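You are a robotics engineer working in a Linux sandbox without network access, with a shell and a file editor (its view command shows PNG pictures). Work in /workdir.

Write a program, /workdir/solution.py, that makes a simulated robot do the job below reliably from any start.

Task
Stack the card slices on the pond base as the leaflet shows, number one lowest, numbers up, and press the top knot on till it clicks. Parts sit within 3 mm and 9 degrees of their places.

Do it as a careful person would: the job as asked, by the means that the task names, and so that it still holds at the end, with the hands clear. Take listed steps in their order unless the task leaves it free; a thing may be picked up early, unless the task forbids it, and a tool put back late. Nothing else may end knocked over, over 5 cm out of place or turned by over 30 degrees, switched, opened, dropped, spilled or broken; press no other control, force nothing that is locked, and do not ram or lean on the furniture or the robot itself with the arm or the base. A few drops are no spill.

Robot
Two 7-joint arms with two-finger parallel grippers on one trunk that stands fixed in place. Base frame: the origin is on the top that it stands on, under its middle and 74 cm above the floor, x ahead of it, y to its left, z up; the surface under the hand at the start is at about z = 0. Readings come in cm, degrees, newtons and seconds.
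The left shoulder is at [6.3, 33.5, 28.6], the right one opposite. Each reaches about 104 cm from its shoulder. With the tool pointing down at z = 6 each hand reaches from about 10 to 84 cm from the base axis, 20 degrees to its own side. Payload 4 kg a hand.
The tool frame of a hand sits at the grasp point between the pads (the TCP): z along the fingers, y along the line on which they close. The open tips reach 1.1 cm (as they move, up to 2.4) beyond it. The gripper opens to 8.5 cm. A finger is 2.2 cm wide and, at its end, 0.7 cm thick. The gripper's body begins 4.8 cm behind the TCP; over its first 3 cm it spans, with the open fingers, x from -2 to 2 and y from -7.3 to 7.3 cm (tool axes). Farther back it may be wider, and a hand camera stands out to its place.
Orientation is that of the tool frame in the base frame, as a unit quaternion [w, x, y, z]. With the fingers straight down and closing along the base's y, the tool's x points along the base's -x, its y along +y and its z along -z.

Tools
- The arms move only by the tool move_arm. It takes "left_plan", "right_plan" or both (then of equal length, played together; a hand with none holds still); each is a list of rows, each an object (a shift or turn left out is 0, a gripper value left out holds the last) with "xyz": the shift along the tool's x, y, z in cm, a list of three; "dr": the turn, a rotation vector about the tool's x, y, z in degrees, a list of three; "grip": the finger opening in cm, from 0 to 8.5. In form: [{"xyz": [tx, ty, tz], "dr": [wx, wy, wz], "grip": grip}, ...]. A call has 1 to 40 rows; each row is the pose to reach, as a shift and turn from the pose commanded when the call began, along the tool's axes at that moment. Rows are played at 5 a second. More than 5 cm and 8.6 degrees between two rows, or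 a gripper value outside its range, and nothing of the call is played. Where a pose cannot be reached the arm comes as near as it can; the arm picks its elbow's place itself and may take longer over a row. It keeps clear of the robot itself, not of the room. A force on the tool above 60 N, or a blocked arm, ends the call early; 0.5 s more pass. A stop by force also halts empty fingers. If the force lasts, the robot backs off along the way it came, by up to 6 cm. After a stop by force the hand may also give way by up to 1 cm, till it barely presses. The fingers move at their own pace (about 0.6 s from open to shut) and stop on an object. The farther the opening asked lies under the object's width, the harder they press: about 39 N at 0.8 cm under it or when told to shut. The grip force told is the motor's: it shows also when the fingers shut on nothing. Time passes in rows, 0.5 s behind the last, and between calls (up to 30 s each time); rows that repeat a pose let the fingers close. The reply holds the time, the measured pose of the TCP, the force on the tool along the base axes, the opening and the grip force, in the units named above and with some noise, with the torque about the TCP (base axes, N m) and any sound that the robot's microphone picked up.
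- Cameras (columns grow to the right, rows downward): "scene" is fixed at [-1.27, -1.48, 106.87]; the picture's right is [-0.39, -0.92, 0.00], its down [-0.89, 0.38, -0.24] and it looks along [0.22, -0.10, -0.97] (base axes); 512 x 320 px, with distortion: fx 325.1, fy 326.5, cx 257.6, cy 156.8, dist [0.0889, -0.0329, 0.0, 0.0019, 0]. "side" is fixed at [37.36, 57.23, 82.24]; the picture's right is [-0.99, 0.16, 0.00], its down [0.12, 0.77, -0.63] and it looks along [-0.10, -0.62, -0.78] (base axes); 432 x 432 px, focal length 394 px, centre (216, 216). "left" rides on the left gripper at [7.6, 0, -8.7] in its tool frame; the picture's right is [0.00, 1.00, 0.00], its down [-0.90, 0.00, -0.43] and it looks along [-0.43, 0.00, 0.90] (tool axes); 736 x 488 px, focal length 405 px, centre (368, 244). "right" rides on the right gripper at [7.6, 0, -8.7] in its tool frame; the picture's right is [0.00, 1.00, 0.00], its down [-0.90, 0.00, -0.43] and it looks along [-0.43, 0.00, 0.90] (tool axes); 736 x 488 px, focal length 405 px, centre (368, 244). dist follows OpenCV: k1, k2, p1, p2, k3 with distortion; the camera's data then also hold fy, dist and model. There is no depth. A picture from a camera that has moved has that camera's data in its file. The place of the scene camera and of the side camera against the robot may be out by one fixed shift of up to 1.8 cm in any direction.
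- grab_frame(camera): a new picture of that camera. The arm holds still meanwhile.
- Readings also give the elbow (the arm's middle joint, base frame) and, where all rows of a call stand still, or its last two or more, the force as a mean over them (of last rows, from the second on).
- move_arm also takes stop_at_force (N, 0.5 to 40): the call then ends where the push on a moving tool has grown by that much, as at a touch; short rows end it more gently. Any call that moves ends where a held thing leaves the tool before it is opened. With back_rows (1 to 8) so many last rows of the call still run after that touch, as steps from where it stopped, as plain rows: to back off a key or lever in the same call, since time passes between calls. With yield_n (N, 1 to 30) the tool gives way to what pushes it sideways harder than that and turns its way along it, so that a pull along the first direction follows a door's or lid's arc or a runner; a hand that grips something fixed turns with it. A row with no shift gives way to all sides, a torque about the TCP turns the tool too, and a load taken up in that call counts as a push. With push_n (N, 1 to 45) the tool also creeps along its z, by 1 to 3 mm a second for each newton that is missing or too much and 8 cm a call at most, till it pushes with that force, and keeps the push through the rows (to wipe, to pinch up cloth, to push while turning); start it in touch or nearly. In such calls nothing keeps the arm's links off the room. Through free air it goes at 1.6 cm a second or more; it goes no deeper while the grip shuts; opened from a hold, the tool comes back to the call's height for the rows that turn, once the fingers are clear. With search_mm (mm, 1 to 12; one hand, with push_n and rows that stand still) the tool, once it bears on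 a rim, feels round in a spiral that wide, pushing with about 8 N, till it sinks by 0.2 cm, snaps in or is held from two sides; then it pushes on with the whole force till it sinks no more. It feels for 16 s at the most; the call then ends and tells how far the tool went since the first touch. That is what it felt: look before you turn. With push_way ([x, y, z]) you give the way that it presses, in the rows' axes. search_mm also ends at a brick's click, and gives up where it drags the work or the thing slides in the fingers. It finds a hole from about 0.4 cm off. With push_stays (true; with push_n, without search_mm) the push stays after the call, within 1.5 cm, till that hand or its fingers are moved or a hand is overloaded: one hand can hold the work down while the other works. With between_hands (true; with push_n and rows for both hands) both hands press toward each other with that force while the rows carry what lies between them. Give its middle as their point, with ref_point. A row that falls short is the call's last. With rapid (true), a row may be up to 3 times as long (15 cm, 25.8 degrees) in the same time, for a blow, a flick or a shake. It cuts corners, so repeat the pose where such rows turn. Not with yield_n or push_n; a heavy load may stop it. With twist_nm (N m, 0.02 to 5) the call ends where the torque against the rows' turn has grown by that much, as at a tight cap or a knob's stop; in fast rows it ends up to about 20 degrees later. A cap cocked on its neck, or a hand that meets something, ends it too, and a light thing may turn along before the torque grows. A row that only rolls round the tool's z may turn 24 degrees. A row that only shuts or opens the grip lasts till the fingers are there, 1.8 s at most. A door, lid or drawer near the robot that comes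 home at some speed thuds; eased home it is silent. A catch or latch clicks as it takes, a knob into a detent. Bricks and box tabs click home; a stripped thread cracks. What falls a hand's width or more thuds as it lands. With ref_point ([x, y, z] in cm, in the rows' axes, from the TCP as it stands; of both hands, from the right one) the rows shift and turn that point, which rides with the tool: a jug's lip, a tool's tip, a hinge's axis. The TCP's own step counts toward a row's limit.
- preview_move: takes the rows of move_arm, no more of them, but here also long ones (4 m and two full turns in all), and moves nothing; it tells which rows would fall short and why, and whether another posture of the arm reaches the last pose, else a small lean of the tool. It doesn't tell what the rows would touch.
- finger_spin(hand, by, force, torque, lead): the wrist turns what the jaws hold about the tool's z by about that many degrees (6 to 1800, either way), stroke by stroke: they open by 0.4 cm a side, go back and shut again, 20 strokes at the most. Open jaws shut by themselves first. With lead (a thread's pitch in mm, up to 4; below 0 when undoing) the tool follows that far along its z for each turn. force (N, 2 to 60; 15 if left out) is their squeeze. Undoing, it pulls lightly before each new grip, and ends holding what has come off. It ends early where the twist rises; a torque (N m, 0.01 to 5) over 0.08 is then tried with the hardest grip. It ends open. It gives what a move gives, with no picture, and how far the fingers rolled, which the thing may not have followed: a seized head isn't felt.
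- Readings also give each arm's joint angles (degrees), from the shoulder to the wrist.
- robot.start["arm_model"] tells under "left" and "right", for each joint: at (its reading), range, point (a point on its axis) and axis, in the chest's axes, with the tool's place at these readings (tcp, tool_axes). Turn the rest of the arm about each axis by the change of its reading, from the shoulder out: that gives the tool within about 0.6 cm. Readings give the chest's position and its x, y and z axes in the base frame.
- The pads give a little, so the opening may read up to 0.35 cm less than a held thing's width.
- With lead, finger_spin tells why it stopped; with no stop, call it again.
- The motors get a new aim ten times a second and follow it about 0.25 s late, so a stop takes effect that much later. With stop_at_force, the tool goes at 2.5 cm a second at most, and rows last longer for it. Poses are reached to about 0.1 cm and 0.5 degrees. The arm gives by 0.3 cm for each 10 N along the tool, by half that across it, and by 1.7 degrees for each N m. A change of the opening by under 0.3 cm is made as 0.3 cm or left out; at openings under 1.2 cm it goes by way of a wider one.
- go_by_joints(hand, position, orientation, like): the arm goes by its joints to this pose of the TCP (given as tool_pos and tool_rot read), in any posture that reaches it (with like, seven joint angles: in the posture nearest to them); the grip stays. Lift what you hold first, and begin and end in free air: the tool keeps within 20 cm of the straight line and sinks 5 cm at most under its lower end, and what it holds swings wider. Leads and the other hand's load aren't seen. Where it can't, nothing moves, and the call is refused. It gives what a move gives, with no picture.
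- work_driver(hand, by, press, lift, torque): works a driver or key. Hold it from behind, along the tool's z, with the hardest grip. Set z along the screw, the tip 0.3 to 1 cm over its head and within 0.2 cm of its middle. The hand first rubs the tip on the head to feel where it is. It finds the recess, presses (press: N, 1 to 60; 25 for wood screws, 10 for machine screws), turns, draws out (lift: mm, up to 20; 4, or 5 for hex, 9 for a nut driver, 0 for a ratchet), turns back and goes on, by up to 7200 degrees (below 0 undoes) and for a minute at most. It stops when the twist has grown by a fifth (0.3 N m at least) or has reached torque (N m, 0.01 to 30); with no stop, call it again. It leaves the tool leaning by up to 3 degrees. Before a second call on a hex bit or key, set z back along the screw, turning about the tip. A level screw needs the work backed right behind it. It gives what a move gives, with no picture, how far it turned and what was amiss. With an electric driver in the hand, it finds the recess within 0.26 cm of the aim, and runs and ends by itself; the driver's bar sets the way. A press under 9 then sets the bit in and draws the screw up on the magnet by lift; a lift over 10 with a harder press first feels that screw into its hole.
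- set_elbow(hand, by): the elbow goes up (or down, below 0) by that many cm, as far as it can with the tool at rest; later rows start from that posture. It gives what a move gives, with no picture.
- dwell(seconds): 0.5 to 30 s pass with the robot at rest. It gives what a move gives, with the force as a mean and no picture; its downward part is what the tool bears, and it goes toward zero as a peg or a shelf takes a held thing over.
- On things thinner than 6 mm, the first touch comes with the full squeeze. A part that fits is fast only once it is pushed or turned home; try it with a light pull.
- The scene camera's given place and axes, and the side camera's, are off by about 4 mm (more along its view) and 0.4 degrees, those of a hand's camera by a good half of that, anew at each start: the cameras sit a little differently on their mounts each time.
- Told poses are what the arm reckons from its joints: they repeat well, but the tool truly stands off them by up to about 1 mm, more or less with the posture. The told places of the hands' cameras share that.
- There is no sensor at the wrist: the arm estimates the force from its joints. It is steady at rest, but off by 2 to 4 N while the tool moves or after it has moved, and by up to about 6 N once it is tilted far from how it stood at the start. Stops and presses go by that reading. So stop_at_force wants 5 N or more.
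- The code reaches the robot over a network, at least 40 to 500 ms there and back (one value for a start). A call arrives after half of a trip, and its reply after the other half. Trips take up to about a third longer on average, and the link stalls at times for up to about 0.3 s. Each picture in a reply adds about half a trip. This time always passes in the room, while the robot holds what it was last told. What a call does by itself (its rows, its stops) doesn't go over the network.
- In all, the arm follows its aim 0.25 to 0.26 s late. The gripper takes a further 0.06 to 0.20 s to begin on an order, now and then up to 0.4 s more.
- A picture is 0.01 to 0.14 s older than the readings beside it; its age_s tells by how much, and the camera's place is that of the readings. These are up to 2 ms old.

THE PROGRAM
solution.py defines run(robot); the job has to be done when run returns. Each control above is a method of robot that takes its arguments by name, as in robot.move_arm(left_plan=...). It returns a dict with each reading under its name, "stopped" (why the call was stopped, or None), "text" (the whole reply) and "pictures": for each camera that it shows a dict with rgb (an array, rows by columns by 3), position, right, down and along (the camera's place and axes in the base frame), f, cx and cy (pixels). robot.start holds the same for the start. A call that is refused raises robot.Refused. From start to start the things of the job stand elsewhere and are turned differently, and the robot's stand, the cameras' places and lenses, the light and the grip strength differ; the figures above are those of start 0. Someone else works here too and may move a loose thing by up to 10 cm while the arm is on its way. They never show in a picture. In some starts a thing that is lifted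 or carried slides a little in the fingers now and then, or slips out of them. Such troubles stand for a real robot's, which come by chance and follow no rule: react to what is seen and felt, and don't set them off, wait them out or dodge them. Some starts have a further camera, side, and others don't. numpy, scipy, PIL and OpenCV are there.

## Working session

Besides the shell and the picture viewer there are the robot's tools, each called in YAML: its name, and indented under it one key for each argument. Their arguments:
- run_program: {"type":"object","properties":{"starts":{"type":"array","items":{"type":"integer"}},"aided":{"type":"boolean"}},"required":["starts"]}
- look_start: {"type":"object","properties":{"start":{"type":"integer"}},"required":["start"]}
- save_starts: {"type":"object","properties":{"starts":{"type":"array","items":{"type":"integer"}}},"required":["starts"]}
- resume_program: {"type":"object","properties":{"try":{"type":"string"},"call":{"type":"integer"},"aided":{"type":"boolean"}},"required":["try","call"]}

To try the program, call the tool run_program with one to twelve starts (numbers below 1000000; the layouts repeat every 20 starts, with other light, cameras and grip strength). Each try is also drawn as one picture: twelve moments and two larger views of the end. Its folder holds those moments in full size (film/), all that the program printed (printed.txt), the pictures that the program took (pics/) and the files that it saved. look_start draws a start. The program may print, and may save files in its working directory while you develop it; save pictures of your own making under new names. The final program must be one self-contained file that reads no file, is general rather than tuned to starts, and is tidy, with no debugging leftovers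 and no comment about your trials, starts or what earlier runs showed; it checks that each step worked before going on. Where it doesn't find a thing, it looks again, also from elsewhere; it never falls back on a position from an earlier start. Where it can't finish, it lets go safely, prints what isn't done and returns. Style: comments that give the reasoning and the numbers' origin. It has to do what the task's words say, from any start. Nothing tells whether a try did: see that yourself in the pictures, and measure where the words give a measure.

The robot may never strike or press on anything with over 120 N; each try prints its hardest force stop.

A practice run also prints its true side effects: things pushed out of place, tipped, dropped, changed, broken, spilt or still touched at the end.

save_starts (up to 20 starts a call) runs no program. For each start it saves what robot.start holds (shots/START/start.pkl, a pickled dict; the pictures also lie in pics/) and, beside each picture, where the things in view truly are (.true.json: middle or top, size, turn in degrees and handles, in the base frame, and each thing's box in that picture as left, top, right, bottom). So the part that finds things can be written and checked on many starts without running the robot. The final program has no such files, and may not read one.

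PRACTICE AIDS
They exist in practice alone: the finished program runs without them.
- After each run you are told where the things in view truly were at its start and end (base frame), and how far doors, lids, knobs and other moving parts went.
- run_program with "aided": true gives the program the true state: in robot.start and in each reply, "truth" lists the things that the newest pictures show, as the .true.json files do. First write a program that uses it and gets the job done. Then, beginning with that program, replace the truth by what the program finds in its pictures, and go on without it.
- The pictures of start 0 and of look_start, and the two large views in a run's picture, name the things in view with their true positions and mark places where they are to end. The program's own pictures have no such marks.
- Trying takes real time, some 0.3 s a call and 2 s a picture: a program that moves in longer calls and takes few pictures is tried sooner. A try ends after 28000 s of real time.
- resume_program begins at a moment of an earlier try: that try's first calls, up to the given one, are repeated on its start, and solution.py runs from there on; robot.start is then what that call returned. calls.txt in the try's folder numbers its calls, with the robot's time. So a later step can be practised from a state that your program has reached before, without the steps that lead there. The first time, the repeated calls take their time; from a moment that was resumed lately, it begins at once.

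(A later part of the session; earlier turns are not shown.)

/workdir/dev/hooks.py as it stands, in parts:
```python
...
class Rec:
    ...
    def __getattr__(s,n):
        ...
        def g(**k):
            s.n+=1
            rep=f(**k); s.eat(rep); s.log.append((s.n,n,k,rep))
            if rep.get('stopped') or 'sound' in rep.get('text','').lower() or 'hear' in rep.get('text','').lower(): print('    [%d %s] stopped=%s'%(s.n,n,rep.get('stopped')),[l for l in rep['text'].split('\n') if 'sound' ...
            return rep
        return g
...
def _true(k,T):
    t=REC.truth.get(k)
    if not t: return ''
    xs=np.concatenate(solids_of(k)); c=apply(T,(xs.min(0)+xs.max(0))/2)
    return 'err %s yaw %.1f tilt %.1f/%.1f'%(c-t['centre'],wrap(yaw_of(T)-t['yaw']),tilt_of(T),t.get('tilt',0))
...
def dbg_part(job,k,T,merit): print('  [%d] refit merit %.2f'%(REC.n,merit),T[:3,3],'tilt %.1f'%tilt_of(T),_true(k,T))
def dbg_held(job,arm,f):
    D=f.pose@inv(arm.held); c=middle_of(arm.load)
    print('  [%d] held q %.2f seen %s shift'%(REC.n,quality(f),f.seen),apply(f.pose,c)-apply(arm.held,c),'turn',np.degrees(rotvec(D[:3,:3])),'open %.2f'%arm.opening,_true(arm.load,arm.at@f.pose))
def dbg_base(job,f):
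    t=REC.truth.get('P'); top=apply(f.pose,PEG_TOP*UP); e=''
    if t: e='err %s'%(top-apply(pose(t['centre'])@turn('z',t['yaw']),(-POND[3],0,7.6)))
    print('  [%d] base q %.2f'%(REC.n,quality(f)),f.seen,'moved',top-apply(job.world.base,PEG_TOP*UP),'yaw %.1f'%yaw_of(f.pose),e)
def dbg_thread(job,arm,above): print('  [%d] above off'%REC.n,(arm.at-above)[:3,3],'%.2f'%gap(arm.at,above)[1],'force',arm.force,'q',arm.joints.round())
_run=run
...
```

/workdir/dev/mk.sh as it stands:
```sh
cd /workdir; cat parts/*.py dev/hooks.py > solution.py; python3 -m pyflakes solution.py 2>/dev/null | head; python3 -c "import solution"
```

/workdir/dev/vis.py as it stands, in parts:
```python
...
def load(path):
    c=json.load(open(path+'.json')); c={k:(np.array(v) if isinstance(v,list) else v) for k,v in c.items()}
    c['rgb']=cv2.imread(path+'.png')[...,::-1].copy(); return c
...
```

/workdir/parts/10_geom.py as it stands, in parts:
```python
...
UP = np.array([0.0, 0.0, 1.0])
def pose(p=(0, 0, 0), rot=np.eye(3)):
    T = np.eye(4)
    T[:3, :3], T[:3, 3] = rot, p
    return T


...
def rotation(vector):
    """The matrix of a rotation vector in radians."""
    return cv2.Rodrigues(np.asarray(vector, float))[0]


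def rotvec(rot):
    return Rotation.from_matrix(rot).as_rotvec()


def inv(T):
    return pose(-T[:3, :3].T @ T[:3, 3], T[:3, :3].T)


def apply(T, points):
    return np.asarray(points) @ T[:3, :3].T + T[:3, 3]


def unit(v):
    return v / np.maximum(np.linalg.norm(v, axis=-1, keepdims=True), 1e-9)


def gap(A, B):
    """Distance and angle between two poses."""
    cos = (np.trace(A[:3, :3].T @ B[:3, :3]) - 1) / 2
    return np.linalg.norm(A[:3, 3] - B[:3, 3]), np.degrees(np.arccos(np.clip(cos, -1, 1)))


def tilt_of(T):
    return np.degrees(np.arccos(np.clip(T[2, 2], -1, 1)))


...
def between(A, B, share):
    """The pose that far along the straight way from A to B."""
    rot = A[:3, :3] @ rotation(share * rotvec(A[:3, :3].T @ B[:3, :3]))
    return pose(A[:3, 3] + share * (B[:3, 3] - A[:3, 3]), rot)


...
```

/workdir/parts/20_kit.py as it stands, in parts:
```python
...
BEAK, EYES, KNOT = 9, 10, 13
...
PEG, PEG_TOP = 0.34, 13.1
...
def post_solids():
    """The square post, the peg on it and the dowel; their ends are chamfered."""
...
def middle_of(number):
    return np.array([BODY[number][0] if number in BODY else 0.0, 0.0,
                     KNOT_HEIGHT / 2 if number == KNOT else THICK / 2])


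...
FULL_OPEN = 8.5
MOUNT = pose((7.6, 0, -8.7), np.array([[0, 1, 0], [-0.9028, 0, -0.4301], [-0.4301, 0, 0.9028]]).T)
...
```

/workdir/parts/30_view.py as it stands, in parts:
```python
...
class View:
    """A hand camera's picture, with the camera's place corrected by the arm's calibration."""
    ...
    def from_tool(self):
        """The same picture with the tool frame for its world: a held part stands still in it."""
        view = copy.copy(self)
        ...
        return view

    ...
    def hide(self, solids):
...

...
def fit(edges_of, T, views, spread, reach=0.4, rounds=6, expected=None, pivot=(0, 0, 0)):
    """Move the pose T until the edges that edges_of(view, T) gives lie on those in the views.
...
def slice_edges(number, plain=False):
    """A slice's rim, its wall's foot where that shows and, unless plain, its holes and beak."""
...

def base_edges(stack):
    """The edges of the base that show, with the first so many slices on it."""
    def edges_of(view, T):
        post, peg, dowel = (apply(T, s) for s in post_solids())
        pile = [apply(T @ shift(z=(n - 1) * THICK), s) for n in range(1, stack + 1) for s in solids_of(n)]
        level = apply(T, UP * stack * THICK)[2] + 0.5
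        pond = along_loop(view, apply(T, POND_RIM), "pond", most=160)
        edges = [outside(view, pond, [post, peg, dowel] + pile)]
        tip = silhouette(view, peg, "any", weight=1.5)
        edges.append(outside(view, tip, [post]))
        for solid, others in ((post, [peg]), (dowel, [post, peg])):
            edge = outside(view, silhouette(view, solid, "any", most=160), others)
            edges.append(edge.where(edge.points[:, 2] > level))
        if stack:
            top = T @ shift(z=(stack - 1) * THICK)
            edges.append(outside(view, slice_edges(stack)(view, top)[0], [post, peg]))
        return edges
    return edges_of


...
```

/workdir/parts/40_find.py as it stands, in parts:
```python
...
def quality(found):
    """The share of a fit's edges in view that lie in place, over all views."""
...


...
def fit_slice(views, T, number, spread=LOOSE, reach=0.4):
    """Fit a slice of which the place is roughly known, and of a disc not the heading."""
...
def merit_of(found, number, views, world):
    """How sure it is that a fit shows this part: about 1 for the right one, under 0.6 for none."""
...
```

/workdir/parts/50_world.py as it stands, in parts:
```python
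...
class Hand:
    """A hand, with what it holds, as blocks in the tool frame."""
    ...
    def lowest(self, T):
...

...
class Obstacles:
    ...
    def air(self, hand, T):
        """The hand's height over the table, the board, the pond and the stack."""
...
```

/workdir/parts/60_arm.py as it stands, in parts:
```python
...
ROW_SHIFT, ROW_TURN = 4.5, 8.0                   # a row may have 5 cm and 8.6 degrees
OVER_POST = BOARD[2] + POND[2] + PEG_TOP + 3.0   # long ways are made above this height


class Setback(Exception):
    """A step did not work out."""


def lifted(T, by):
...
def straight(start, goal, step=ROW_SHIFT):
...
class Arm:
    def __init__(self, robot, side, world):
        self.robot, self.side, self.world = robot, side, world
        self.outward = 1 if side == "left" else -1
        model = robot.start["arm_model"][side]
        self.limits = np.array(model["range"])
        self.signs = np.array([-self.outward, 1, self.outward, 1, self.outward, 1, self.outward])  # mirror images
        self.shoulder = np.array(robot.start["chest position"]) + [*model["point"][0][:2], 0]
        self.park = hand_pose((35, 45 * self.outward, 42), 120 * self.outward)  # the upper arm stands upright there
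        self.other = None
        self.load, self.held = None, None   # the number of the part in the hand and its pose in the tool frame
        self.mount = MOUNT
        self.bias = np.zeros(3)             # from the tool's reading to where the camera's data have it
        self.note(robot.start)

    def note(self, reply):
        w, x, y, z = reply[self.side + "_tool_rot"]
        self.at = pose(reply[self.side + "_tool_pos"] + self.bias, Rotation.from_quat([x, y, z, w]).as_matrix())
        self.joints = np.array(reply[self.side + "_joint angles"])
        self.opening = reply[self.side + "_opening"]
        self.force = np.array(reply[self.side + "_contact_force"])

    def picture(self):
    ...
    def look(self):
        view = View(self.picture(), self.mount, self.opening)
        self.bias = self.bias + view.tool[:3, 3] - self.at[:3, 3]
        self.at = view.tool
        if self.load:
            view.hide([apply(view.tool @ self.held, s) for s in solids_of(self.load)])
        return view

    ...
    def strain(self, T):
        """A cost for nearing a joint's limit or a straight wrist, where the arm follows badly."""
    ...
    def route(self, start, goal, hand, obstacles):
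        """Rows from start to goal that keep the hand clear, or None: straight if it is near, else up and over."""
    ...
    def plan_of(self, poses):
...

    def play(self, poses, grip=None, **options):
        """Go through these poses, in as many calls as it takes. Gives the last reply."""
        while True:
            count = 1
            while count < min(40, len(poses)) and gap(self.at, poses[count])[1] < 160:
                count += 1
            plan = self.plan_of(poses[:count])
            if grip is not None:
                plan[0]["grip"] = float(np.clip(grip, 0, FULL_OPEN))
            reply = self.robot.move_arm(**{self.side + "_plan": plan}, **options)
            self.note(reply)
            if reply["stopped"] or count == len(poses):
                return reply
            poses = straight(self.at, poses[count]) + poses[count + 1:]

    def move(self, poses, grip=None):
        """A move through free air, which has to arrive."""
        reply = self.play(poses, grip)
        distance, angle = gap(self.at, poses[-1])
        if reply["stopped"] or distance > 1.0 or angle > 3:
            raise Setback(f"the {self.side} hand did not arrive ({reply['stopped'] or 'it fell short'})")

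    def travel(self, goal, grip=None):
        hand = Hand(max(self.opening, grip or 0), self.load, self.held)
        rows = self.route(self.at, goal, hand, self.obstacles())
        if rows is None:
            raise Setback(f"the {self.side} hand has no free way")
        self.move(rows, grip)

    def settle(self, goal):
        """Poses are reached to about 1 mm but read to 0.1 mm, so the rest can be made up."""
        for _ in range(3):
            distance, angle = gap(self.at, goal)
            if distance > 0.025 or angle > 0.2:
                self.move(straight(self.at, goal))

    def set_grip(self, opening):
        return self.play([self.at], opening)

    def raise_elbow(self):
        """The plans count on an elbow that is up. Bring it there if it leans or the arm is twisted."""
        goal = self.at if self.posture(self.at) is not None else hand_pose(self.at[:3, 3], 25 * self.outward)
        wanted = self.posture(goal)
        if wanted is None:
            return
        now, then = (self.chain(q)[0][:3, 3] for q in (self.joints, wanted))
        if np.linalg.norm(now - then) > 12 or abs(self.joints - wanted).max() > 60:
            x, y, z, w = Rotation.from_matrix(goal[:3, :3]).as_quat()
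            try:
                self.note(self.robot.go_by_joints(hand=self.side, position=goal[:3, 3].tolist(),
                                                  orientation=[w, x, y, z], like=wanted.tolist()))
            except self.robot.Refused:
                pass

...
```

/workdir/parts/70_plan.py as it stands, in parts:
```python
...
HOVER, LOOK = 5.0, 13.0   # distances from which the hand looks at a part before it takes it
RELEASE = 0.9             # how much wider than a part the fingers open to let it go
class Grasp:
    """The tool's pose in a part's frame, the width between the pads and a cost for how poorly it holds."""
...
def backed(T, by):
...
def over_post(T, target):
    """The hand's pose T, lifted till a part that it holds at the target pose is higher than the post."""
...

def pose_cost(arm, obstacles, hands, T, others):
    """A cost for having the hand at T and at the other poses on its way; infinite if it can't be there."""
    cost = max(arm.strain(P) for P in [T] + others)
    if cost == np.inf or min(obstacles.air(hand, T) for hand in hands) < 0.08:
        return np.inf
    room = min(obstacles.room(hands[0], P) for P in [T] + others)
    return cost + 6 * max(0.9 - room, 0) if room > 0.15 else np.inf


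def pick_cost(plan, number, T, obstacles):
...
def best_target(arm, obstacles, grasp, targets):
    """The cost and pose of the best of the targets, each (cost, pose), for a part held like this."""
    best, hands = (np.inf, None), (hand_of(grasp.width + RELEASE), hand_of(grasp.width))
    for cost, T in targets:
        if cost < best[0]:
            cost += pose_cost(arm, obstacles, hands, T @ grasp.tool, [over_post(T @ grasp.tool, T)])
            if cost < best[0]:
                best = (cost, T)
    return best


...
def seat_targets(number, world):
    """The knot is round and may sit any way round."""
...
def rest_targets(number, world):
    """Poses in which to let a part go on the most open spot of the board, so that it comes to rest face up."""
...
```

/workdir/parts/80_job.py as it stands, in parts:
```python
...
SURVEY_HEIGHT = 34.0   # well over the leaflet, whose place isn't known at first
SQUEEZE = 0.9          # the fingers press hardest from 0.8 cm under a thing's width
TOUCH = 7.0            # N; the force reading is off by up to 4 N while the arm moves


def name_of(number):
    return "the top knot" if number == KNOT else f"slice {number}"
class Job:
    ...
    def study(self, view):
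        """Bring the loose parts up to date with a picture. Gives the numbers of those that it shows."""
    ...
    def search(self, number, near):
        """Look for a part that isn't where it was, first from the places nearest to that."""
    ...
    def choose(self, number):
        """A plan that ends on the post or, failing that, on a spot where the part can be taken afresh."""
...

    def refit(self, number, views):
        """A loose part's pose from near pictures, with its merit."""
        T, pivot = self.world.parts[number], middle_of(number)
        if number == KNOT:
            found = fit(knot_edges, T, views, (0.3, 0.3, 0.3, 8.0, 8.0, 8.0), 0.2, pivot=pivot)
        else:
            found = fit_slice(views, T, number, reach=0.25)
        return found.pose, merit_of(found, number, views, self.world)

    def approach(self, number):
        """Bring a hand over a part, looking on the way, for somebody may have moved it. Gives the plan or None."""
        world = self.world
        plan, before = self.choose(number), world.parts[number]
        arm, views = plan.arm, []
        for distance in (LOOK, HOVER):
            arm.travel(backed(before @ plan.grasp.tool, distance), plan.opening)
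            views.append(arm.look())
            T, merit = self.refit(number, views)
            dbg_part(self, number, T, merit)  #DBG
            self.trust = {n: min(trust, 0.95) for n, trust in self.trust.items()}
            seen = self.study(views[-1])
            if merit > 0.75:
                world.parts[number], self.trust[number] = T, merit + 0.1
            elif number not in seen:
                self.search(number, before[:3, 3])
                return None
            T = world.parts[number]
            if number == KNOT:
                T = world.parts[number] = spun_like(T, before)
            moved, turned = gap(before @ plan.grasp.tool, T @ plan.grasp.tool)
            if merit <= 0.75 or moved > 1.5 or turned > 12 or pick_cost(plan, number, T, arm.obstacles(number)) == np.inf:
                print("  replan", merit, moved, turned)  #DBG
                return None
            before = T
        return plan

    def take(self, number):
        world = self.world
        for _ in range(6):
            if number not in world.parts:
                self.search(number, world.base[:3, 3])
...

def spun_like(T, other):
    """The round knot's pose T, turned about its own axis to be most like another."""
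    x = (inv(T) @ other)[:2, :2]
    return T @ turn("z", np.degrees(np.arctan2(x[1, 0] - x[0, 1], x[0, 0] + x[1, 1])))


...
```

```bash
cd /workdir && cat > tmp/track.py <<'EOF'
exec(open('/workdir/dev/load.py').read())
np.set_printoptions(precision=2,suppress=True,linewidth=200,floatmode='fixed',sign=' ')
st,log=pickle.load(open(sys.argv[1]+'/log.pkl','rb')); a,b=int(sys.argv[2]),int(sys.argv[3])
def P(rep,s):
    w,x,y,z=rep[s+'_tool_rot']; return pose(rep[s+'_tool_pos'],Rotation.from_quat([x,y,z,w]).as_matrix())
cmd={s:P(st,s) for s in('left','right')}; last=None
for n,name,k,rep in log:
    if name=='move_arm':
        for s in cmd:
            if s+'_plan' in k:
                r=k[s+'_plan'][-1]; cmd[s]=cmd[s]@pose(r['xyz'],rotation(np.radians(r['dr']))); M=P(rep,s); last=s
                if rep['stopped']: cmd[s]=M
                if a<=n<=b: print(n,s[0],len(k[s+'_plan']),'t%.1f'%rep['time_s'],'step',cmd[s][:3,:3]@r['xyz'],'err',(M-cmd[s])[:3,3],np.degrees(rotvec(M[:3,:3]@cmd[s][:3,:3].T)),rep['stopped'] and 'STOP')
    elif name=='go_by_joints': cmd[k['hand']]=P(rep,k['hand'])
    elif name=='grab_frame' and a<=n<=b:
        s=k['camera']; M=View(rep['pictures'][s],MOUNT,8).tool; print(n,'pic',' '*35,'err',(M-cmd[s])[:3,3],np.degrees(rotvec(M[:3,:3]@cmd[s][:3,:3].T)))
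EOF
python3 tmp/track.py runs/006_start2 59 107; python3 - <<'EOF'
import pickle
st,log=pickle.load(open('/workdir/runs/006_start2/log.pkl','rb'))
for n,name,k,rep in log:
    if n in (68,156): print(rep['text']); print(list(rep))
EOF
```

```text
60 r 12 t99.9 step [ -9.44  33.30 -20.36] err [-0.01  0.04  0.05] [ 0.05 -0.06  0.24] None
61 pic                                     err [-0.12  0.06  0.15] [-0.05 -0.03  0.25]
62 r 2 t101.8 step [ 0.26  1.44 -7.85] err [ 0.01  0.01 -0.02] [-0.03  0.40  0.04] None
63 pic                                     err [-0.11  0.03  0.13] [-0.18  0.23  0.10]
64 r 1 t103.5 step [ 0.04  0.47 -2.42] err [-0.03 -0.02  0.02] [-0.29 -0.17 -0.20] None
65 r 6 t105.2 step [-0.01  0.48 -2.50] err [ 0.04  0.02 -0.02] [-0.33 -0.05  0.03] None
66 r 1 t106.0 step [-0.06 -0.06  0.04] err [ 0.02 -0.00  0.04] [-0.28 -0.02  0.25] None
67 r 1 t106.8 step [ 0.01  0.02 -0.06] err [ 0.02 -0.08 -0.02] [ 0.25 -0.10 -0.02] None
68 r 1 t107.6 step [ 0.00  0.08  0.06] err [ 0.10  0.03  0.08] [-0.11  0.03  0.05] None
69 r 1 t109.3 step [ 0.00  0.00  0.00] err [ 0.05  0.05  0.07] [-0.11  0.03  0.05] None
70 r 3 t110.5 step [-0.00 -0.01  5.00] err [ 0.04 -0.06  0.03] [-0.11  0.03  0.05] None
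71 pic                                     err [-0.04 -0.04  0.13] [-0.10  0.04  0.19]
72 r 9 t113.3 step [-7.88 17.23 16.55] err [ 0.03 -0.00  0.06] [-0.03  0.01  0.07] None
73 pic                                     err [-0.07  0.00  0.19] [-0.01  0.03  0.26]
74 r 3 t114.8 step [-12.02  -0.05  -0.03] err [-0.01 -0.07  0.13] [ 0.31 -0.09  0.30] None
75 pic                                     err [-0.10 -0.04  0.24] [ 0.10 -0.02  0.36]
76 r 2 t116.3 step [ 5.98 -0.24 -5.76] err [ 0.01 -0.08  0.02] [ 0.24  0.17 -0.01] None
77 r 1 t117.2 step [-0.02  0.06  0.11] err [ 0.04 -0.02  0.09] [ 0.20 -0.17  0.15] None
78 r 1 t118.0 step [-0.03 -0.06 -0.07] err [ 0.03 -0.05  0.08] [-0.08  0.06  0.35] None
79 r 1 t118.8 step [ 0.00  0.03  0.01] err [ 0.04 -0.04  0.05] [ 0.14  0.17 -0.02] None
80 r 26 t124.6 step [  0.06  -0.09 -12.67] err [-0.00  0.04  0.14] [ 0.19  0.08  0.07] None
81 r 1 t125.6 step [ 0.00  0.00  0.00] err [-0.02  0.02  0.05] [ 0.19  0.08  0.07] None
82 r 3 t126.8 step [-0.01  0.02  6.00] err [ 0.04 -0.02  0.10] [ 0.27 -0.00  0.06] None
83 pic                                     err [-0.06 -0.02  0.23] [ 0.12 -0.01  0.09]
84 r 17 t131.6 step [-16.02 -41.31  37.21] err [ 0.04 -0.07  0.01] [-0.13 -0.02  0.35] None
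86 l 21 t136.9 step [-41.78 -36.23 -40.76] err [-0.02 -0.06  0.10] [-0.03  0.01  0.07] None
87 pic                                     err [-0.01 -0.04  0.08] [-0.12  0.06  0.07]
88 l 2 t138.9 step [ 0.04  2.93 -7.67] err [ 0.04 -0.04  0.12] [-0.09  0.21 -0.04] None
89 pic                                     err [ 0.06 -0.02  0.13] [-0.09  0.18  0.01]
90 l 1 t140.1 step [-0.06  0.82 -2.33] err [-0.04 -0.08  0.05] [-0.02 -0.07 -0.14] None
91 l 6 t141.9 step [ 0.06  0.88 -2.30] err [ 0.04 -0.06  0.02] [ 0.05 -0.33 -0.28] None
92 l 1 t142.7 step [-0.08 -0.02  0.04] err [-0.01 -0.03  0.11] [-0.20  0.13  0.19] None
93 l 1 t143.5 step [ 0.04 -0.02 -0.09] err [-0.04 -0.04  0.04] [-0.13 -0.13  0.05] None
94 l 1 t144.2 step [ 0.03  0.01  0.08] err [-0.03 -0.06  0.08] [ 0.04  0.03 -0.11] None
95 l 1 t145.9 step [ 0.00  0.00  0.00] err [-0.04 -0.06  0.07] [ 0.04  0.19 -0.08] None
96 l 3 t147.1 step [-0.02  0.00  5.00] err [ 0.05 -0.08  0.08] [ 0.04  0.03 -0.11] None
97 pic                                     err [ 0.07 -0.07  0.08] [-0.02  0.11 -0.03]
98 l 8 t149.7 step [-0.68 17.05 16.89] err [ 0.00  0.01  0.02] [-0.07  0.12  0.06] None
99 pic                                     err [ 0.05  0.05  0.04] [-0.18  0.09  0.14]
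100 l 3 t151.2 step [12.06 -0.17  0.00] err [ 0.07  0.03  0.03] [-0.14  0.18  0.24] None
101 pic                                     err [ 0.09  0.01  0.07] [-0.02  0.01  0.01]
102 l 2 t152.7 step [-5.99 -0.43 -6.03] err [-0.04 -0.03 -0.04] [-0.02 -0.16 -0.15] None
103 l 1 t153.5 step [ 0.12  0.05  0.08] err [ 0.00  0.02  0.01] [-0.02 -0.17 -0.28] None
104 l 1 t154.2 step [-0.04 -0.05 -0.05] err [ 0.03 -0.04  0.08] [ 0.06 -0.18  0.08] None
105 l 1 t155.0 step [-0.03  0.06 -0.07] err [ 0.01 -0.11 -0.01] [ 0.06 -0.19 -0.05] None
106 l 24 t160.4 step [ -0.01   0.05 -11.61] err [ 0.01 -0.05  0.12] [-0.26 -0.04 -0.16] None
107 l 1 t161.4 step [ 0.00  0.00  0.00] err [-0.01 -0.02 -0.01] [-0.10 -0.04 -0.16] None
time_s: 107.6
left_tool_pos: [34.99, 44.89, 41.98]
left_tool_rot: [-0.001, 0.864, -0.503, 0.0]
left_contact_force: [0.9, 0.7, 0.0]
left_moment: [0.04, 0.02, -0.1]
left_opening: 5.04
left_finger_force: 0.0
left_joint angles: [-26.0, 0.0, -3.4, 85.9, 0.0, 94.0, 82.9]
left_elbow: [5.7, 33.49, 70.7]
right_tool_pos: [41.97, -12.52, 3.39]
right_tool_rot: [-0.062, 0.703, 0.706, 0.058]
right_contact_force: [0.9, -1.0, -1.0]
right_moment: [0.19, 0.05, 0.06]
right_opening: 6.84
right_finger_force: 0.0
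right_joint angles: [-2.5, 43.8, -36.6, 115.8, 35.5, 27.1, 33.6]
right_elbow: [34.82, -34.88, 59.19]
right joints allow a turn about the tool's z of: [300.0, -170.0]
chest position: [0.01, 0.01, 28.57]
chest axes: [[1.0, 0.0, 0.0], [0.0, 1.0, 0.0], [0.0, 0.0, 1.0]]
['stopped', 'text', 'time_s', 'left_tool_pos', 'left_tool_rot', 'left_contact_force', 'left_moment', 'left_opening', 'left_finger_force', 'left_joint angles', 'left_elbow', 'right_tool_pos', 'right_tool_rot', 'right_contact_force', 'right_moment', 'right_opening', 'right_finger_force', 'right_joint angles', 'right_elbow', "right joints allow a turn about the tool's z of", 'chest position', 'chest axes', 'truth', 'pictures']
time_s: 219.0
left_tool_pos: [27.78, 4.05, 9.56]
left_tool_rot: [0.063, -0.702, 0.707, 0.058]
left_contact_force: [0.8, 1.8, 1.4]
left_moment: [-0.18, 0.02, 0.03]
left_opening: 4.8
left_finger_force: 21.0
left_joint angles: [39.7, 33.1, -25.3, 111.4, 24.5, 49.6, 10.1]
left_elbow: [23.9, 18.89, 64.0]
right_tool_pos: [35.03, -45.01, 41.89]
right_tool_rot: [0.002, 0.865, 0.502, -0.001]
right_contact_force: [0.9, -0.6, -0.5]
right_moment: [-0.07, 0.21, 0.13]
right_opening: 6.24
right_finger_force: 0.1
right_joint angles: [-56.2, 1.1, -34.2, 85.1, 0.8, 93.9, 82.3]
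right_elbow: [5.71, -33.69, 70.69]
left joints allow a turn about the tool's z of: [210.0, -270.0]
chest position: [0.01, 0.01, 28.57]
chest axes: [[1.0, 0.0, 0.0], [0.0, 1.0, 0.0], [0.0, 0.0, 1.0]]
stopped in row 20 (left hand): the force on the tool changed by as much as was asked; the commanded pose now lies on the row's line, as far along as the tool got
['stopped', 'text', 'time_s', 'left_tool_pos', 'left_tool_rot', 'left_contact_force', 'left_moment', 'left_opening', 'left_finger_force', 'left_joint angles', 'left_elbow', 'right_tool_pos', 'right_tool_rot', 'right_contact_force', 'right_moment', 'right_opening', 'right_finger_force', 'right_joint angles', 'right_elbow', "left joints allow a turn about the tool's z of", 'chest position', 'chest axes', 'stopped in row 20 (left hand)', 'truth', 'pictures']
```

```bash
cd /workdir && cat > tmp/bias.py <<'EOF'
exec(open('/workdir/dev/load.py').read())
np.set_printoptions(precision=3,suppress=True,linewidth=200,floatmode='fixed',sign=' ')
def P(rep,s):
    w,x,y,z=rep[s+'_tool_rot']; return pose(rep[s+'_tool_pos'],Rotation.from_quat([x,y,z,w]).as_matrix())
for run in sys.argv[1:]:
  st,log=pickle.load(open(run+'/log.pkl','rb')); D={'left':[],'right':[]}
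  for n,name,k,rep in log:
    if 'left_tool_pos' in rep: last=rep
    if name=='grab_frame':
        s=k['camera']; p=rep['pictures'][s]; M=View(p,MOUNT,8).tool; T=P(last,s)
        D[s].append(np.r_[(M-T)[:3,3],(inv(T)@M)[:3,3],np.degrees(rotvec((inv(T)@M)[:3,:3]))])
  for s in D: d=np.array(D[s]); print(run,s,len(d),d.mean(0),d.std(0))
print({k:v for k,v in p.items() if k!='rgb'})
EOF
python3 tmp/bias.py runs/006_*
```

```text
runs/006_start1 left 2 [-0.019  0.081  0.006 -0.080  0.019 -0.017 -0.038  0.009 -0.047] [ 0.002  0.037  0.000  0.037  0.002  0.006  0.025  0.036  0.068]
runs/006_start1 right 4 [ 0.005 -0.171  0.108 -0.152  0.005 -0.134  0.042 -0.050 -0.011] [ 0.021  0.027  0.031  0.030  0.021  0.031  0.045  0.085  0.019]
runs/006_start14 left 2 [ 0.050  0.030 -0.023 -0.033 -0.050  0.019  0.089 -0.039  0.033] [ 0.016  0.020  0.006  0.019  0.016  0.008  0.010  0.022  0.027]
runs/006_start14 right 12 [-0.094  0.043  0.108  0.031 -0.095 -0.105 -0.042  0.010  0.014] [ 0.027  0.023  0.020  0.038  0.027  0.027  0.056  0.050  0.053]
runs/006_start2 left 32 [ 0.042  0.001  0.004 -0.009 -0.036 -0.004  0.006  0.047 -0.043] [ 0.019  0.023  0.020  0.022  0.028  0.022  0.079  0.051  0.057]
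runs/006_start2 right 14 [-0.115  0.009  0.117  0.015 -0.105 -0.110 -0.006 -0.072 -0.049] [ 0.017  0.016  0.018  0.047  0.045  0.020  0.075  0.074  0.068]
{'position': array([ 44.080, -24.150,  13.110]), 'right': array([ 0.895, -0.445, -0.003]), 'down': array([-0.309, -0.627,  0.715]), 'along': array([-0.320, -0.639, -0.699]), 'f': 405.3, 'cx': 368.0, 'cy': 244.0, 'age_s': 0.043}
```

```bash
cd /workdir && python3 - <<'EOF'
import pickle
for r in ('006_start2','006_start14'):
    st,log=pickle.load(open('/workdir/runs/%s/log.pkl'%r,'rb'))
    print([(n,s[0],rep[s+'_opening'],rep[s+'_finger_force']) for n,name,k,rep in log if name=='move_arm' for s in('left','right') if s+'_plan' in k and rep[s+'_finger_force']>3][::3])
EOF
```

```text
[(24, 'r', 3.96, 25.6), (28, 'r', 3.96, 25.5), (46, 'l', 3.96, 25.2), (51, 'l', 3.96, 24.9), (54, 'l', 3.96, 25.8), (72, 'r', 5.16, 25.6), (77, 'r', 5.16, 25.0), (80, 'r', 5.16, 25.7), (98, 'l', 5.8, 25.4), (103, 'l', 5.8, 25.4), (106, 'l', 5.8, 25.5), (123, 'l', 5.6, 20.9), (128, 'l', 5.6, 20.8), (131, 'l', 5.6, 20.9), (148, 'l', 4.8, 21.1), (153, 'l', 4.8, 21.2), (156, 'l', 4.8, 21.0), (173, 'l', 3.6, 25.1), (178, 'l', 3.6, 25.8), (181, 'l', 3.6, 25.5)]
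[(25, 'r', 3.95, 23.8), (30, 'r', 3.95, 23.6), (34, 'r', 3.95, 23.3), (53, 'r', 4.93, 20.8)]
```

View /workdir/runs/006_start2/film.png

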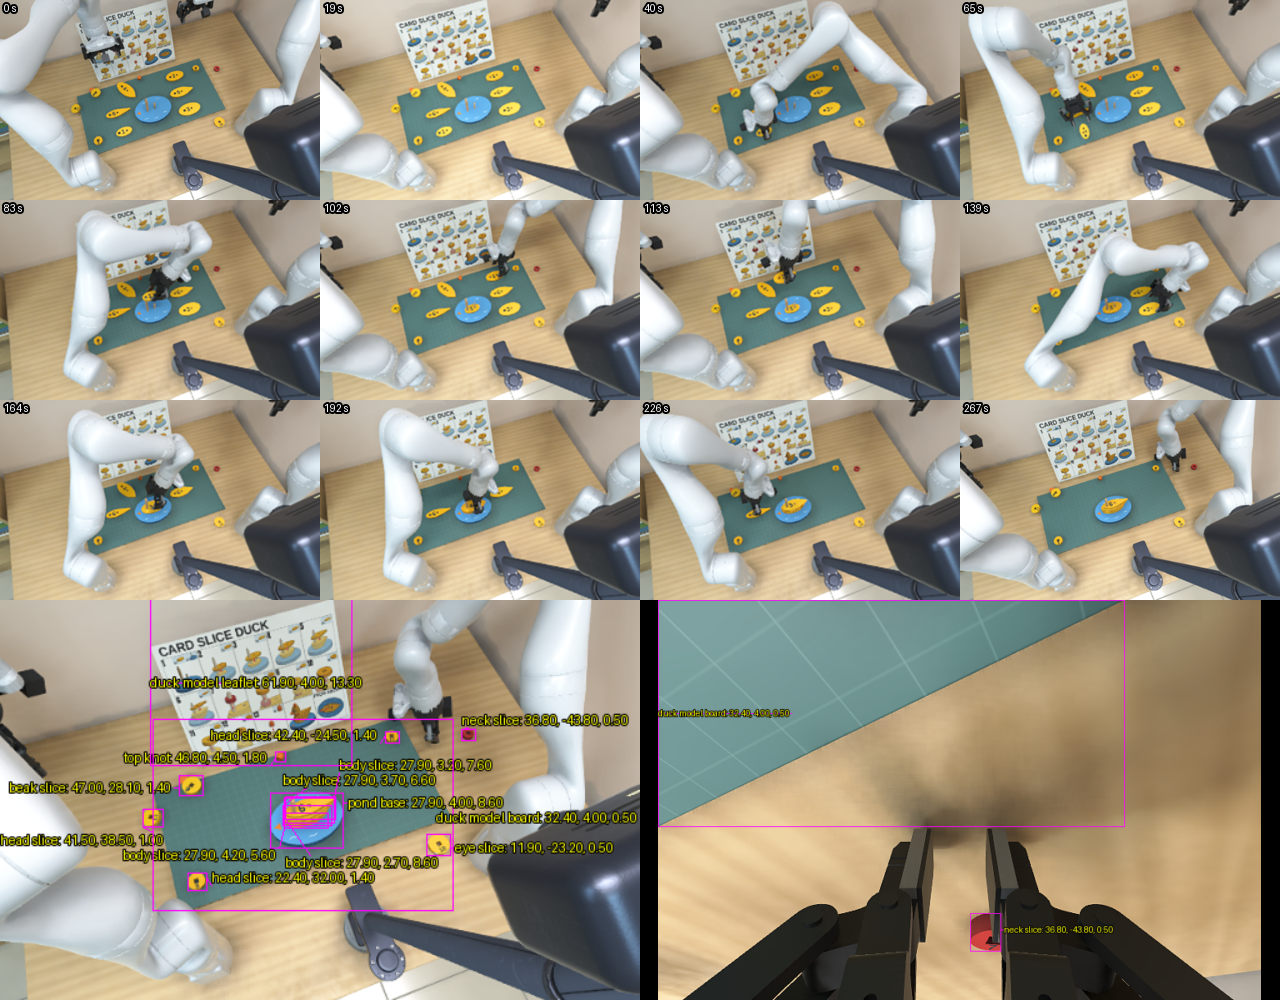

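```bash
cd /workdir && python3 - <<'EOF'
import pickle
for r,a,sz,s in (('006_start2',187,[3.0,3.0],'right'),('006_start1',16,[7.4,4.0],'right')):
    st,log=pickle.load(open('/workdir/runs/%s/log.pkl'%r,'rb'))
    for n,name,k,rep in log:
        if n>=a: print(n,name,rep.get('time_s'),rep.get(s+'_tool_pos'),rep.get(s+'_opening'),rep.get(s+'_contact_force'),[(t['centre'],t['yaw']) for t in rep.get('truth',[]) if t['size'][:2]==sz])
EOF
ls runs/006_start2; cat runs/006_start2/printed.txt | tail -5
```

```text
187 move_arm 257.9 [41.32, -32.65, 15.69] 4.64 [0.2, -1.1, -0.7] [([38.8, -35.0, 0.5], -41.0)]
188 grab_frame None None None None [([38.8, -35.0, 0.5], -41.0)]
189 move_arm 259.9 [39.69, -33.23, 7.44] 4.64 [0.1, -0.5, -0.1] [([38.8, -35.0, 0.5], -41.0)]
190 grab_frame None None None None [([38.8, -35.0, 0.5], -41.0)]
191 move_arm 261.2 [39.31, -33.89, 5.14] 4.64 [0.1, -0.9, -0.3] [([38.3, -37.3, 0.5], -39.0)]
192 move_arm 263.0 [39.03, -34.59, 2.87] 4.64 [0.1, -0.3, 0.6] [([36.8, -43.8, 0.5], -37.0)]
193 move_arm 263.9 [38.99, -34.75, 2.76] 4.64 [0.3, -1.3, -1.0] [([36.8, -43.8, 0.5], -37.0)]
194 move_arm 264.7 [39.03, -34.65, 2.85] 4.64 [1.0, 0.1, -1.0] [([36.8, -43.8, 0.5], -37.0)]
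195 move_arm 265.5 [38.87, -34.69, 2.85] 4.64 [0.1, 0.5, -1.0] [([36.8, -43.8, 0.5], -37.0)]
196 move_arm 266.7 [38.92, -34.66, 2.85] 2.16 [-0.3, -0.2, -1.3] [([36.8, -43.8, 0.5], -37.0)]
16 move_arm 43.1 [27.36, 17.75, 16.42] 5.6 [1.2, 1.7, -0.4] [([27.4, 20.0, 1.4], -90.0)]
17 grab_frame None None None None [([27.4, 20.0, 1.4], -90.0)]
18 move_arm 45.9 [27.3, 18.8, 8.61] 5.63 [1.7, 0.0, -0.2] [([27.4, 20.0, 1.4], -90.0)]
19 grab_frame None None None None [([27.4, 20.0, 1.4], -90.0)]
20 move_arm 48.0 [27.47, 19.28, 6.11] 5.6 [1.6, 0.5, -0.5] [([29.7, 21.8, 1.4], -91.0)]
21 move_arm 50.1 [27.29, 19.81, 3.62] 5.6 [-0.3, -0.4, 0.0] [([32.6, 24.0, 1.4], -90.0)]
22 move_arm 51.2 [27.34, 19.7, 3.67] 5.6 [-0.1, 0.2, -0.7] [([32.6, 24.0, 1.4], -90.0)]
23 move_arm 52.5 [27.42, 19.74, 3.68] 5.63 [-0.2, -0.1, 0.5] [([32.6, 24.0, 1.4], -90.0)]
24 move_arm 53.6 [27.3, 19.73, 3.55] 5.6 [0.8, -0.4, 0.5] [([32.6, 24.0, 1.4], -90.0)]
25 move_arm 55.2 [27.3, 19.73, 3.55] 3.11 [0.8, -0.5, 0.4] [([32.6, 24.0, 1.4], -90.0)]
calls.txt
film
film.png
log.pkl
log.txt
pics
printed.txt
solution.py
```

```bash
cd /workdir
python3 - <<'EOF'
s=open('parts/60_arm.py').read()
s=s.replace('''        self.note(robot.start)

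    def note(self, reply):
        w, x, y, z = reply[self.side + "_tool_rot"]
        self.at = pose(''','''        self.note(robot.start)
        self.at = self.real                 # the commanded pose, from which rows count

    def note(self, reply):
        w, x, y, z = reply[self.side + "_tool_rot"]
        self.real = pose(''')
s=s.replace('''        self.force = np.array(reply[self.side + "_contact_force"])
''','''        self.force = np.array(reply[self.side + "_contact_force"])  #DBG
        self.squeeze = reply[self.side + "_finger_force"]
''')
s=s.replace('''        self.bias = self.bias + view.tool[:3, 3] - self.at[:3, 3]
        self.at = view.tool
''','''        change = (view.tool - self.real)[:3, 3] / 2  # by halves, as readings scatter by 0.2 mm
        self.bias, self.at, self.real = self.bias + change, pose(change) @ self.at, view.tool
''')
a=s.index('    def play(self'); b=s.index('    def raise_elbow')
s=s[:a]+'''    def play(self, poses, grip=None, **options):
        """Go through these poses, in as many calls as it takes. Gives the last reply."""
        while True:
            count = 1
            while count < min(40, len(poses)) and gap(self.at, poses[count])[1] < 160:
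                count += 1
            plan = self.plan_of(poses[:count])
            if grip is not None:
                plan[0]["grip"] = float(np.clip(grip, 0, FULL_OPEN))
            reply = self.robot.move_arm(**{self.side + "_plan": plan}, **options)
            self.note(reply)
            distance, angle = gap(self.real, poses[count - 1])
            # Each move ends about 0.5 mm off at random, so the reading only nudges what is known to be commanded.
            arrived = not reply["stopped"] and distance < 0.4 and angle < 1.5
            self.at = between(poses[count - 1], self.real, 0.2) if arrived else self.real
            if self.load and self.squeeze < 3 and grip is None:
                self.load = None
                raise Setback("it slipped out of the fingers")
            if reply["stopped"] or count == len(poses):
                return reply
            poses = straight(self.at, poses[count]) + poses[count + 1:]

    def move(self, poses, grip=None):
        """A move through free air, which has to arrive."""
        reply = self.play(poses, grip)
        distance, angle = gap(self.at, poses[-1])
        if reply["stopped"] or distance > 1.0 or angle > 3:
            raise Setback(f"the {self.side} hand did not arrive ({reply['stopped'] or 'it fell short'})")

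    def feel(self, goal, step=0.5):
        """Go slowly until the hand arrives or meets something. Gives the distance that is left."""
        self.play(straight(self.at, goal, step) + [goal], stop_at_force=TOUCH)
        return gap(self.real, goal)[0]

    def travel(self, goal, grip=None):
        hand = Hand(max(self.opening, grip or 0), self.load, self.held)
        rows = self.route(self.at, goal, hand, self.obstacles())
        if rows is None:
            raise Setback(f"the {self.side} hand has no free way")
        self.move(rows, grip)

    def rise(self, by, step=2.0):
        self.move(straight(self.at, lifted(self.at, by), step))

    def set_grip(self, opening):
        self.play([self.at], opening)

'''+s[b:]
s=s.replace('''                                                  orientation=[w, x, y, z], like=wanted.tolist()))
''','''                                                  orientation=[w, x, y, z], like=wanted.tolist()))
                self.at = self.real
''')
s=s.replace('''

class Setback''','''TOUCH = 7.0                                      # N; the force reading is off by up to 4 N while the arm moves


class Setback''',1).replace('''above this height
TOUCH''','''above this height
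TOUCH''')
open('parts/60_arm.py','w').write(s)

s=open('parts/70_plan.py').read()
s=s.replace('''def pose_cost(arm, obstacles, hands, T, others):
    """A cost for having the hand at T and at the other poses on its way; infinite if it can't be there."""
    cost = max(arm.strain(P) for P in [T] + others)
    if cost == np.inf or min(obstacles.air(hand, T) for hand in hands) < 0.08:
        return np.inf
    room = min(obstacles.room(hands[0], P) for P in [T] + others)
    return cost + 6 * max(0.9 - room, 0) if room > 0.15 else np.inf
''','''def pose_cost(arm, obstacles, hands, T, others, air=0.08):
    """A cost for having the hand at T and at the other poses on its way; infinite if it can't be there."""
    cost = max(arm.strain(P) for P in [T] + others)
    if cost == np.inf or min(obstacles.air(hand, T) for hand in hands) < air:
        return np.inf
    room = min(obstacles.room(hands[0], P) for P in [T] + others)
    return cost + 4 * max(0.9 - room, 0) + 15 * max(0.45 - room, 0) if room > 0.1 else np.inf
''')
s=s.replace('''            cost += pose_cost(arm, obstacles, hands, T @ grasp.tool, [over_post(T @ grasp.tool, T)])''','''            # If a finger tip lands first, the part drops the last 2 mm.
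            cost += pose_cost(arm, obstacles, hands, lifted(T @ grasp.tool, 0.2), [over_post(T @ grasp.tool, T)])''')
s=s.replace(", air=0.08):","):").replace("for hand in hands) < air:","for hand in hands) < 0.08:")
open('parts/70_plan.py','w').write(s)

s=open('parts/80_job.py').read()
s=s.replace('''SQUEEZE = 0.9          # the fingers press hardest from 0.8 cm under a thing's width
TOUCH = 7.0            # N; the force reading is off by up to 4 N while the arm moves
''','''SQUEEZE = 1.3          # the fingers press hardest from 0.8 cm under a thing's width
''')
a=s.index('    def refit(self'); b=s.index('def spun_like')
s=s[:a]+'''    def refit(self, number, views):
        """A loose part's pose from near pictures, with its merit."""
        T, pivot = self.world.parts[number], middle_of(number)
        if number == KNOT:
            found = fit(knot_edges, T, views, (0.3, 0.3, 0.3, 8.0, 8.0, 8.0), 0.2, pivot=pivot)
        else:
            found = fit_slice(views, T, number, reach=0.25)
        return found.pose, merit_of(found, number, views, self.world)

    def approach(self, number):
        """Bring open fingers round a part, looking on the way, for somebody may move it. Gives the plan or None."""
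        world = self.world
        plan, before = self.choose(number), world.parts[number]
        arm, tool, views = plan.arm, plan.grasp.tool, []
        for distance in (LOOK, HOVER):
            arm.travel(backed(before @ tool, distance), plan.opening)
            views.append(arm.look())
            T, merit = self.refit(number, views)
            dbg_part(self, number, T, merit)  #DBG
            self.trust = {n: min(trust, 0.95) for n, trust in self.trust.items()}
            seen = self.study(views[-1])
            if merit > 0.75:
                world.parts[number], self.trust[number] = T, merit + 0.1
            elif number not in seen:
                self.search(number, before[:3, 3])
                return None
            T = world.parts[number]
            if number == KNOT:
                T = world.parts[number] = spun_like(T, before)
            moved, turned = gap(before @ tool, T @ tool)
            if merit <= 0.75 or moved > 1.5 or turned > 12 or pick_cost(plan, number, T, arm.obstacles(number)) == np.inf:
                print("  replan", merit, moved, turned)  #DBG
                return None
            before = T
        left = arm.feel(T @ tool)
        view = arm.look()
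        there = fit(edges_of_part(number), T, [view], (0.15, 0.15, 0.05, 2.0, 2.0, 3.0), 0.3, pivot=middle_of(number))
        dbg_part(self, number, there.pose, quality(there))  #DBG
        if left < 0.3 and quality(there) > 0.6 and gap(there.pose @ tool, T @ tool)[0] < 0.4:
            world.parts[number] = there.pose
            return plan
        print("  backing off", left)  #DBG
        arm.move(straight(arm.at, backed(arm.at, LOOK)))
        self.trust[number] = 0
        if number not in self.study(arm.look()):
            self.search(number, T[:3, 3])
        return None

    def take(self, number):
        world = self.world
        for _ in range(6):
            if number not in world.parts:
                self.search(number, world.base[:3, 3])
            plan = self.approach(number)
            if plan:
                break
        else:
            raise Setback("it did not stay where it was seen")
        arm = plan.arm
        arm.set_grip(plan.grasp.width - SQUEEZE)
        print("  grip", number, "width %.2f opening %.2f" % (plan.grasp.width, arm.opening), arm.squeeze, arm.force)  #DBG
        if abs(arm.opening - plan.grasp.width) > 0.6:
            raise Setback("the fingers did not close on it")
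        arm.load, arm.held = number, inv(arm.real) @ world.parts.pop(number)
        arm.rise(HOVER, 1.7)
        self.weigh_up(arm)
        return arm

    def weigh_up(self, arm):
        """Measure how the part sits between the fingers, where it may have slid."""
        number, pivot = arm.load, middle_of(arm.load)
        views = [arm.look().from_tool()]
        spread = (0.3, 0.1, 0.2, 3.0, 6.0, 6.0)
        found = fit(edges_of_part(number), arm.held, views, spread, 0.35, 8, pivot=pivot)
        dbg_held(self, arm, found)  #DBG
        if quality(found) < 0.6:
            raise Setback("it is not seen between the fingers")
        arm.held = found.pose

    # ---- Putting it down.

    def sights(self, arm, place):
        """Pictures of the post from both sides, with the hand turned much as at that place, so the arm's errors cancel."""
        top, views = apply(self.world.base, PEG_TOP * UP), []
        upright = pose(rot=rotation(unit(np.cross(place[:3, 2], -UP)) * np.radians(180 - tilt_of(place)))) @ place
        hand, obstacles = Hand(arm.opening, arm.load, arm.held), arm.obstacles()
        for side in sorted((6, -6), key=lambda side: side * (arm.at[:3, 3] - top) @ place[:3, 1]):
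            for share, aside in itertools.product((0, 0.3, 0.6, 1), (1, 0.6)):
                rot = between(place, upright, share)[:3, :3]
                # In the camera's frame the post's top is to stand beside the held part, and 6 cm beyond it.
                T = pose(top - rot @ apply(MOUNT, (aside * side, -1.5, 19)), rot)
                rows = arm.strain(T) < 5 and arm.route(arm.at, T, hand, obstacles)
                if rows:
                    arm.move(rows)
                    views.append(arm.look())
                    break
        return views

    def sight(self, arm, place):
        world, spread = self.world, (0.3, 0.3, 0.1, 0.1, 0.1, 1.0)
        found = fit(base_edges(world.stack), world.base, self.sights(arm, place), spread, 0.4, 8, pivot=PEG_TOP * UP)
        dbg_base(self, found)  #DBG
        if quality(found) < 0.5:
            raise Setback("the post is not where it was")
        world.base = found.pose

    def target_for(self, arm, targets):
        return best_target(arm, arm.obstacles(), Grasp(inv(arm.held), arm.opening, 0), targets)[1]

    def let_go(self, arm):
        arm.load = None
        arm.set_grip(arm.opening + RELEASE)

    def lay_down(self, arm):
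        number = arm.load
        print("  lay down")  #DBG
        target = self.target_for(arm, rest_targets(number, self.world))
        if target is None:
            raise Setback("there is no room to lay it down")
        place = target @ inv(arm.held)
        arm.travel(lifted(place, 3))
        arm.feel(place)
        self.let_go(arm)
        arm.move(straight(arm.at, backed(arm.at, LOOK)))
        if number not in self.study(arm.look()):
            self.search(number, target[:3, 3])

    def line_up(self, arm):
        """Bring the held part just over the post's tip. Gives the hand's pose at the seat, or None if it can't get there."""
        world, number = self.world, arm.load
        seat = self.target_for(arm, seat_targets(number, world))
        if seat is None:
            return None
        self.sight(arm, seat @ inv(arm.held))
        seat = spun_like(world.seat(number), seat) if number == KNOT else world.seat(number)
        start = lifted(seat, apply(world.base, PEG_TOP * UP)[2] - seat[2, 3] + 0.8)
        arm.travel(lifted(start @ inv(arm.held), 1.5))
        self.weigh_up(arm)
        if number == KNOT:
            seat, start = (spun_like(T, arm.at @ arm.held) for T in (seat, start))
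        if self.target_for(arm, [(0, seat)]) is None:
            return None
        arm.move(straight(arm.at, start @ inv(arm.held)))
        dbg_thread(self, arm, start @ inv(arm.held))  #DBG
        return seat @ inv(arm.held)

    def thread(self, arm, place):
        """Guide a slice down the post to its seat; let go of early, it would tip and jam."""
        world, number, start = self.world, arm.load, arm.at
        left = arm.feel(place)
        print("  thread left %.2f" % left, arm.force, "off", (arm.real - place)[:3, 3])  #DBG
        if left > 0.6:
            arm.look()  #DBG
            arm.move(straight(arm.at, lifted(start, 2), 1.0))
            return False
        self.let_go(arm)
        arm.rise(6)
        view, seat = arm.look(), world.seat(number)
        view.hide([apply(world.base, s) for s in post_solids()[:2]])
        found = fit(slice_edges(number), seat, [view], (0.03, 0.03, 1.0, 2.0, 2.0, 3.0), 0.3)
        print("  seated", (inv(seat) @ found.pose)[:3, 3], "%.1f" % gap(seat, found.pose)[1], found.score, found.seen)  #DBG
        return True

    def press(self, arm, place):
        left = arm.feel(place, 0.2)
        print("  knot left %.2f" % left, (arm.real - place)[:3, 3], arm.force)  #DBG
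        down = (arm.at[:3, :3].T @ -UP).tolist()
        for force in (12, 22, 32):
            reply = arm.play([arm.at] * 8, push_n=force, push_way=down)
            print("  push", force, (arm.real - place)[:3, 3], arm.force, reply["text"].split("]]")[-1], list(reply)[18:])  #DBG
            arm.look()  #DBG
        self.let_go(arm)
        arm.rise(6)
        arm.look()
        return True

    def recover(self):
        """After a setback: let go of what is not held properly and get the hands up, straight off the post."""
        for arm in self.arms:
            height = Hand(arm.opening, arm.load, arm.held).lowest(arm.at)
            if height < OVER_POST - 1:
                if not arm.load:
                    arm.set_grip(arm.opening + (RELEASE if arm.squeeze > 3 else 0))
                arm.rise(OVER_POST - height)

    def add(self, number):
        """Put the next part on the post."""
        misses = 0
        for _ in range(10):
            try:
                arm = next((arm for arm in self.arms if arm.load), None) or self.take(number)
                place = self.line_up(arm) if misses < 3 else None
                if place is None:
                    misses = 0
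                    self.lay_down(arm)
                elif self.press(arm, place) if number == KNOT else self.thread(arm, place):
                    self.world.stack = number
                    return
                else:
                    misses += 1
            except Setback as setback:
                print(f"{name_of(number)}: {setback}; trying again")
                misses += 1
                self.recover()
        raise Setback("it would not go on")


'''+s[b:]
open('parts/80_job.py','w').write(s)
s=open('parts/30_view.py').read()
s=s.replace('''def base_edges(stack):''','''def edges_of_part(number):
    return knot_edges if number == KNOT else slice_edges(number)


def base_edges(stack):''')
open('parts/30_view.py','w').write(s)
s=open('dev/hooks.py').read()
s=s.replace("(arm.at-above)[:3,3],'%.2f'%gap(arm.at,above)[1]","(arm.real-above)[:3,3],'%.2f'%gap(arm.real,above)[1]").replace("_true(arm.load,arm.at@f.pose)","_true(arm.load,arm.real@f.pose)")
s=s.replace("""print('    [%d %s] stopped=%s'%(s.n,n,rep.get('stopped')),[l for l in rep['text'].split('\\n') if 'sound' in l.lower() or 'hear' in l.lower()])""","""print('    [%d %s]'%(s.n,n),rep['text'].split(']]')[-1].strip()[:150].replace('\\n',' | '))""")
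s=s.replace("if rep.get('stopped') or 'sound' in rep.get('text','').lower() or 'hear' in rep.get('text','').lower():","if n!='grab_frame' and n!='preview_move' and rep['text'].split(']]')[-1].strip():")
open('dev/hooks.py','w').write(s)
EOF
sed -n 1,12p parts/60_arm.py; bash dev/mk.sh
```

```text
# --------------------------------------------------------------------------
# Moving an arm.
# --------------------------------------------------------------------------

UPPER_ARM, FOREARM, WRIST = 42.08, 31.43, 30.95  # from the arm model's joint axes
ROW_SHIFT, ROW_TURN = 4.5, 8.0                   # a row may have 5 cm and 8.6 degrees
OVER_POST = BOARD[2] + POND[2] + PEG_TOP + 3.0   # long ways are made above this height
TOUCH = 7.0                                      # N; the force reading is off by up to 4 N while the arm moves


class Setback(Exception):
```

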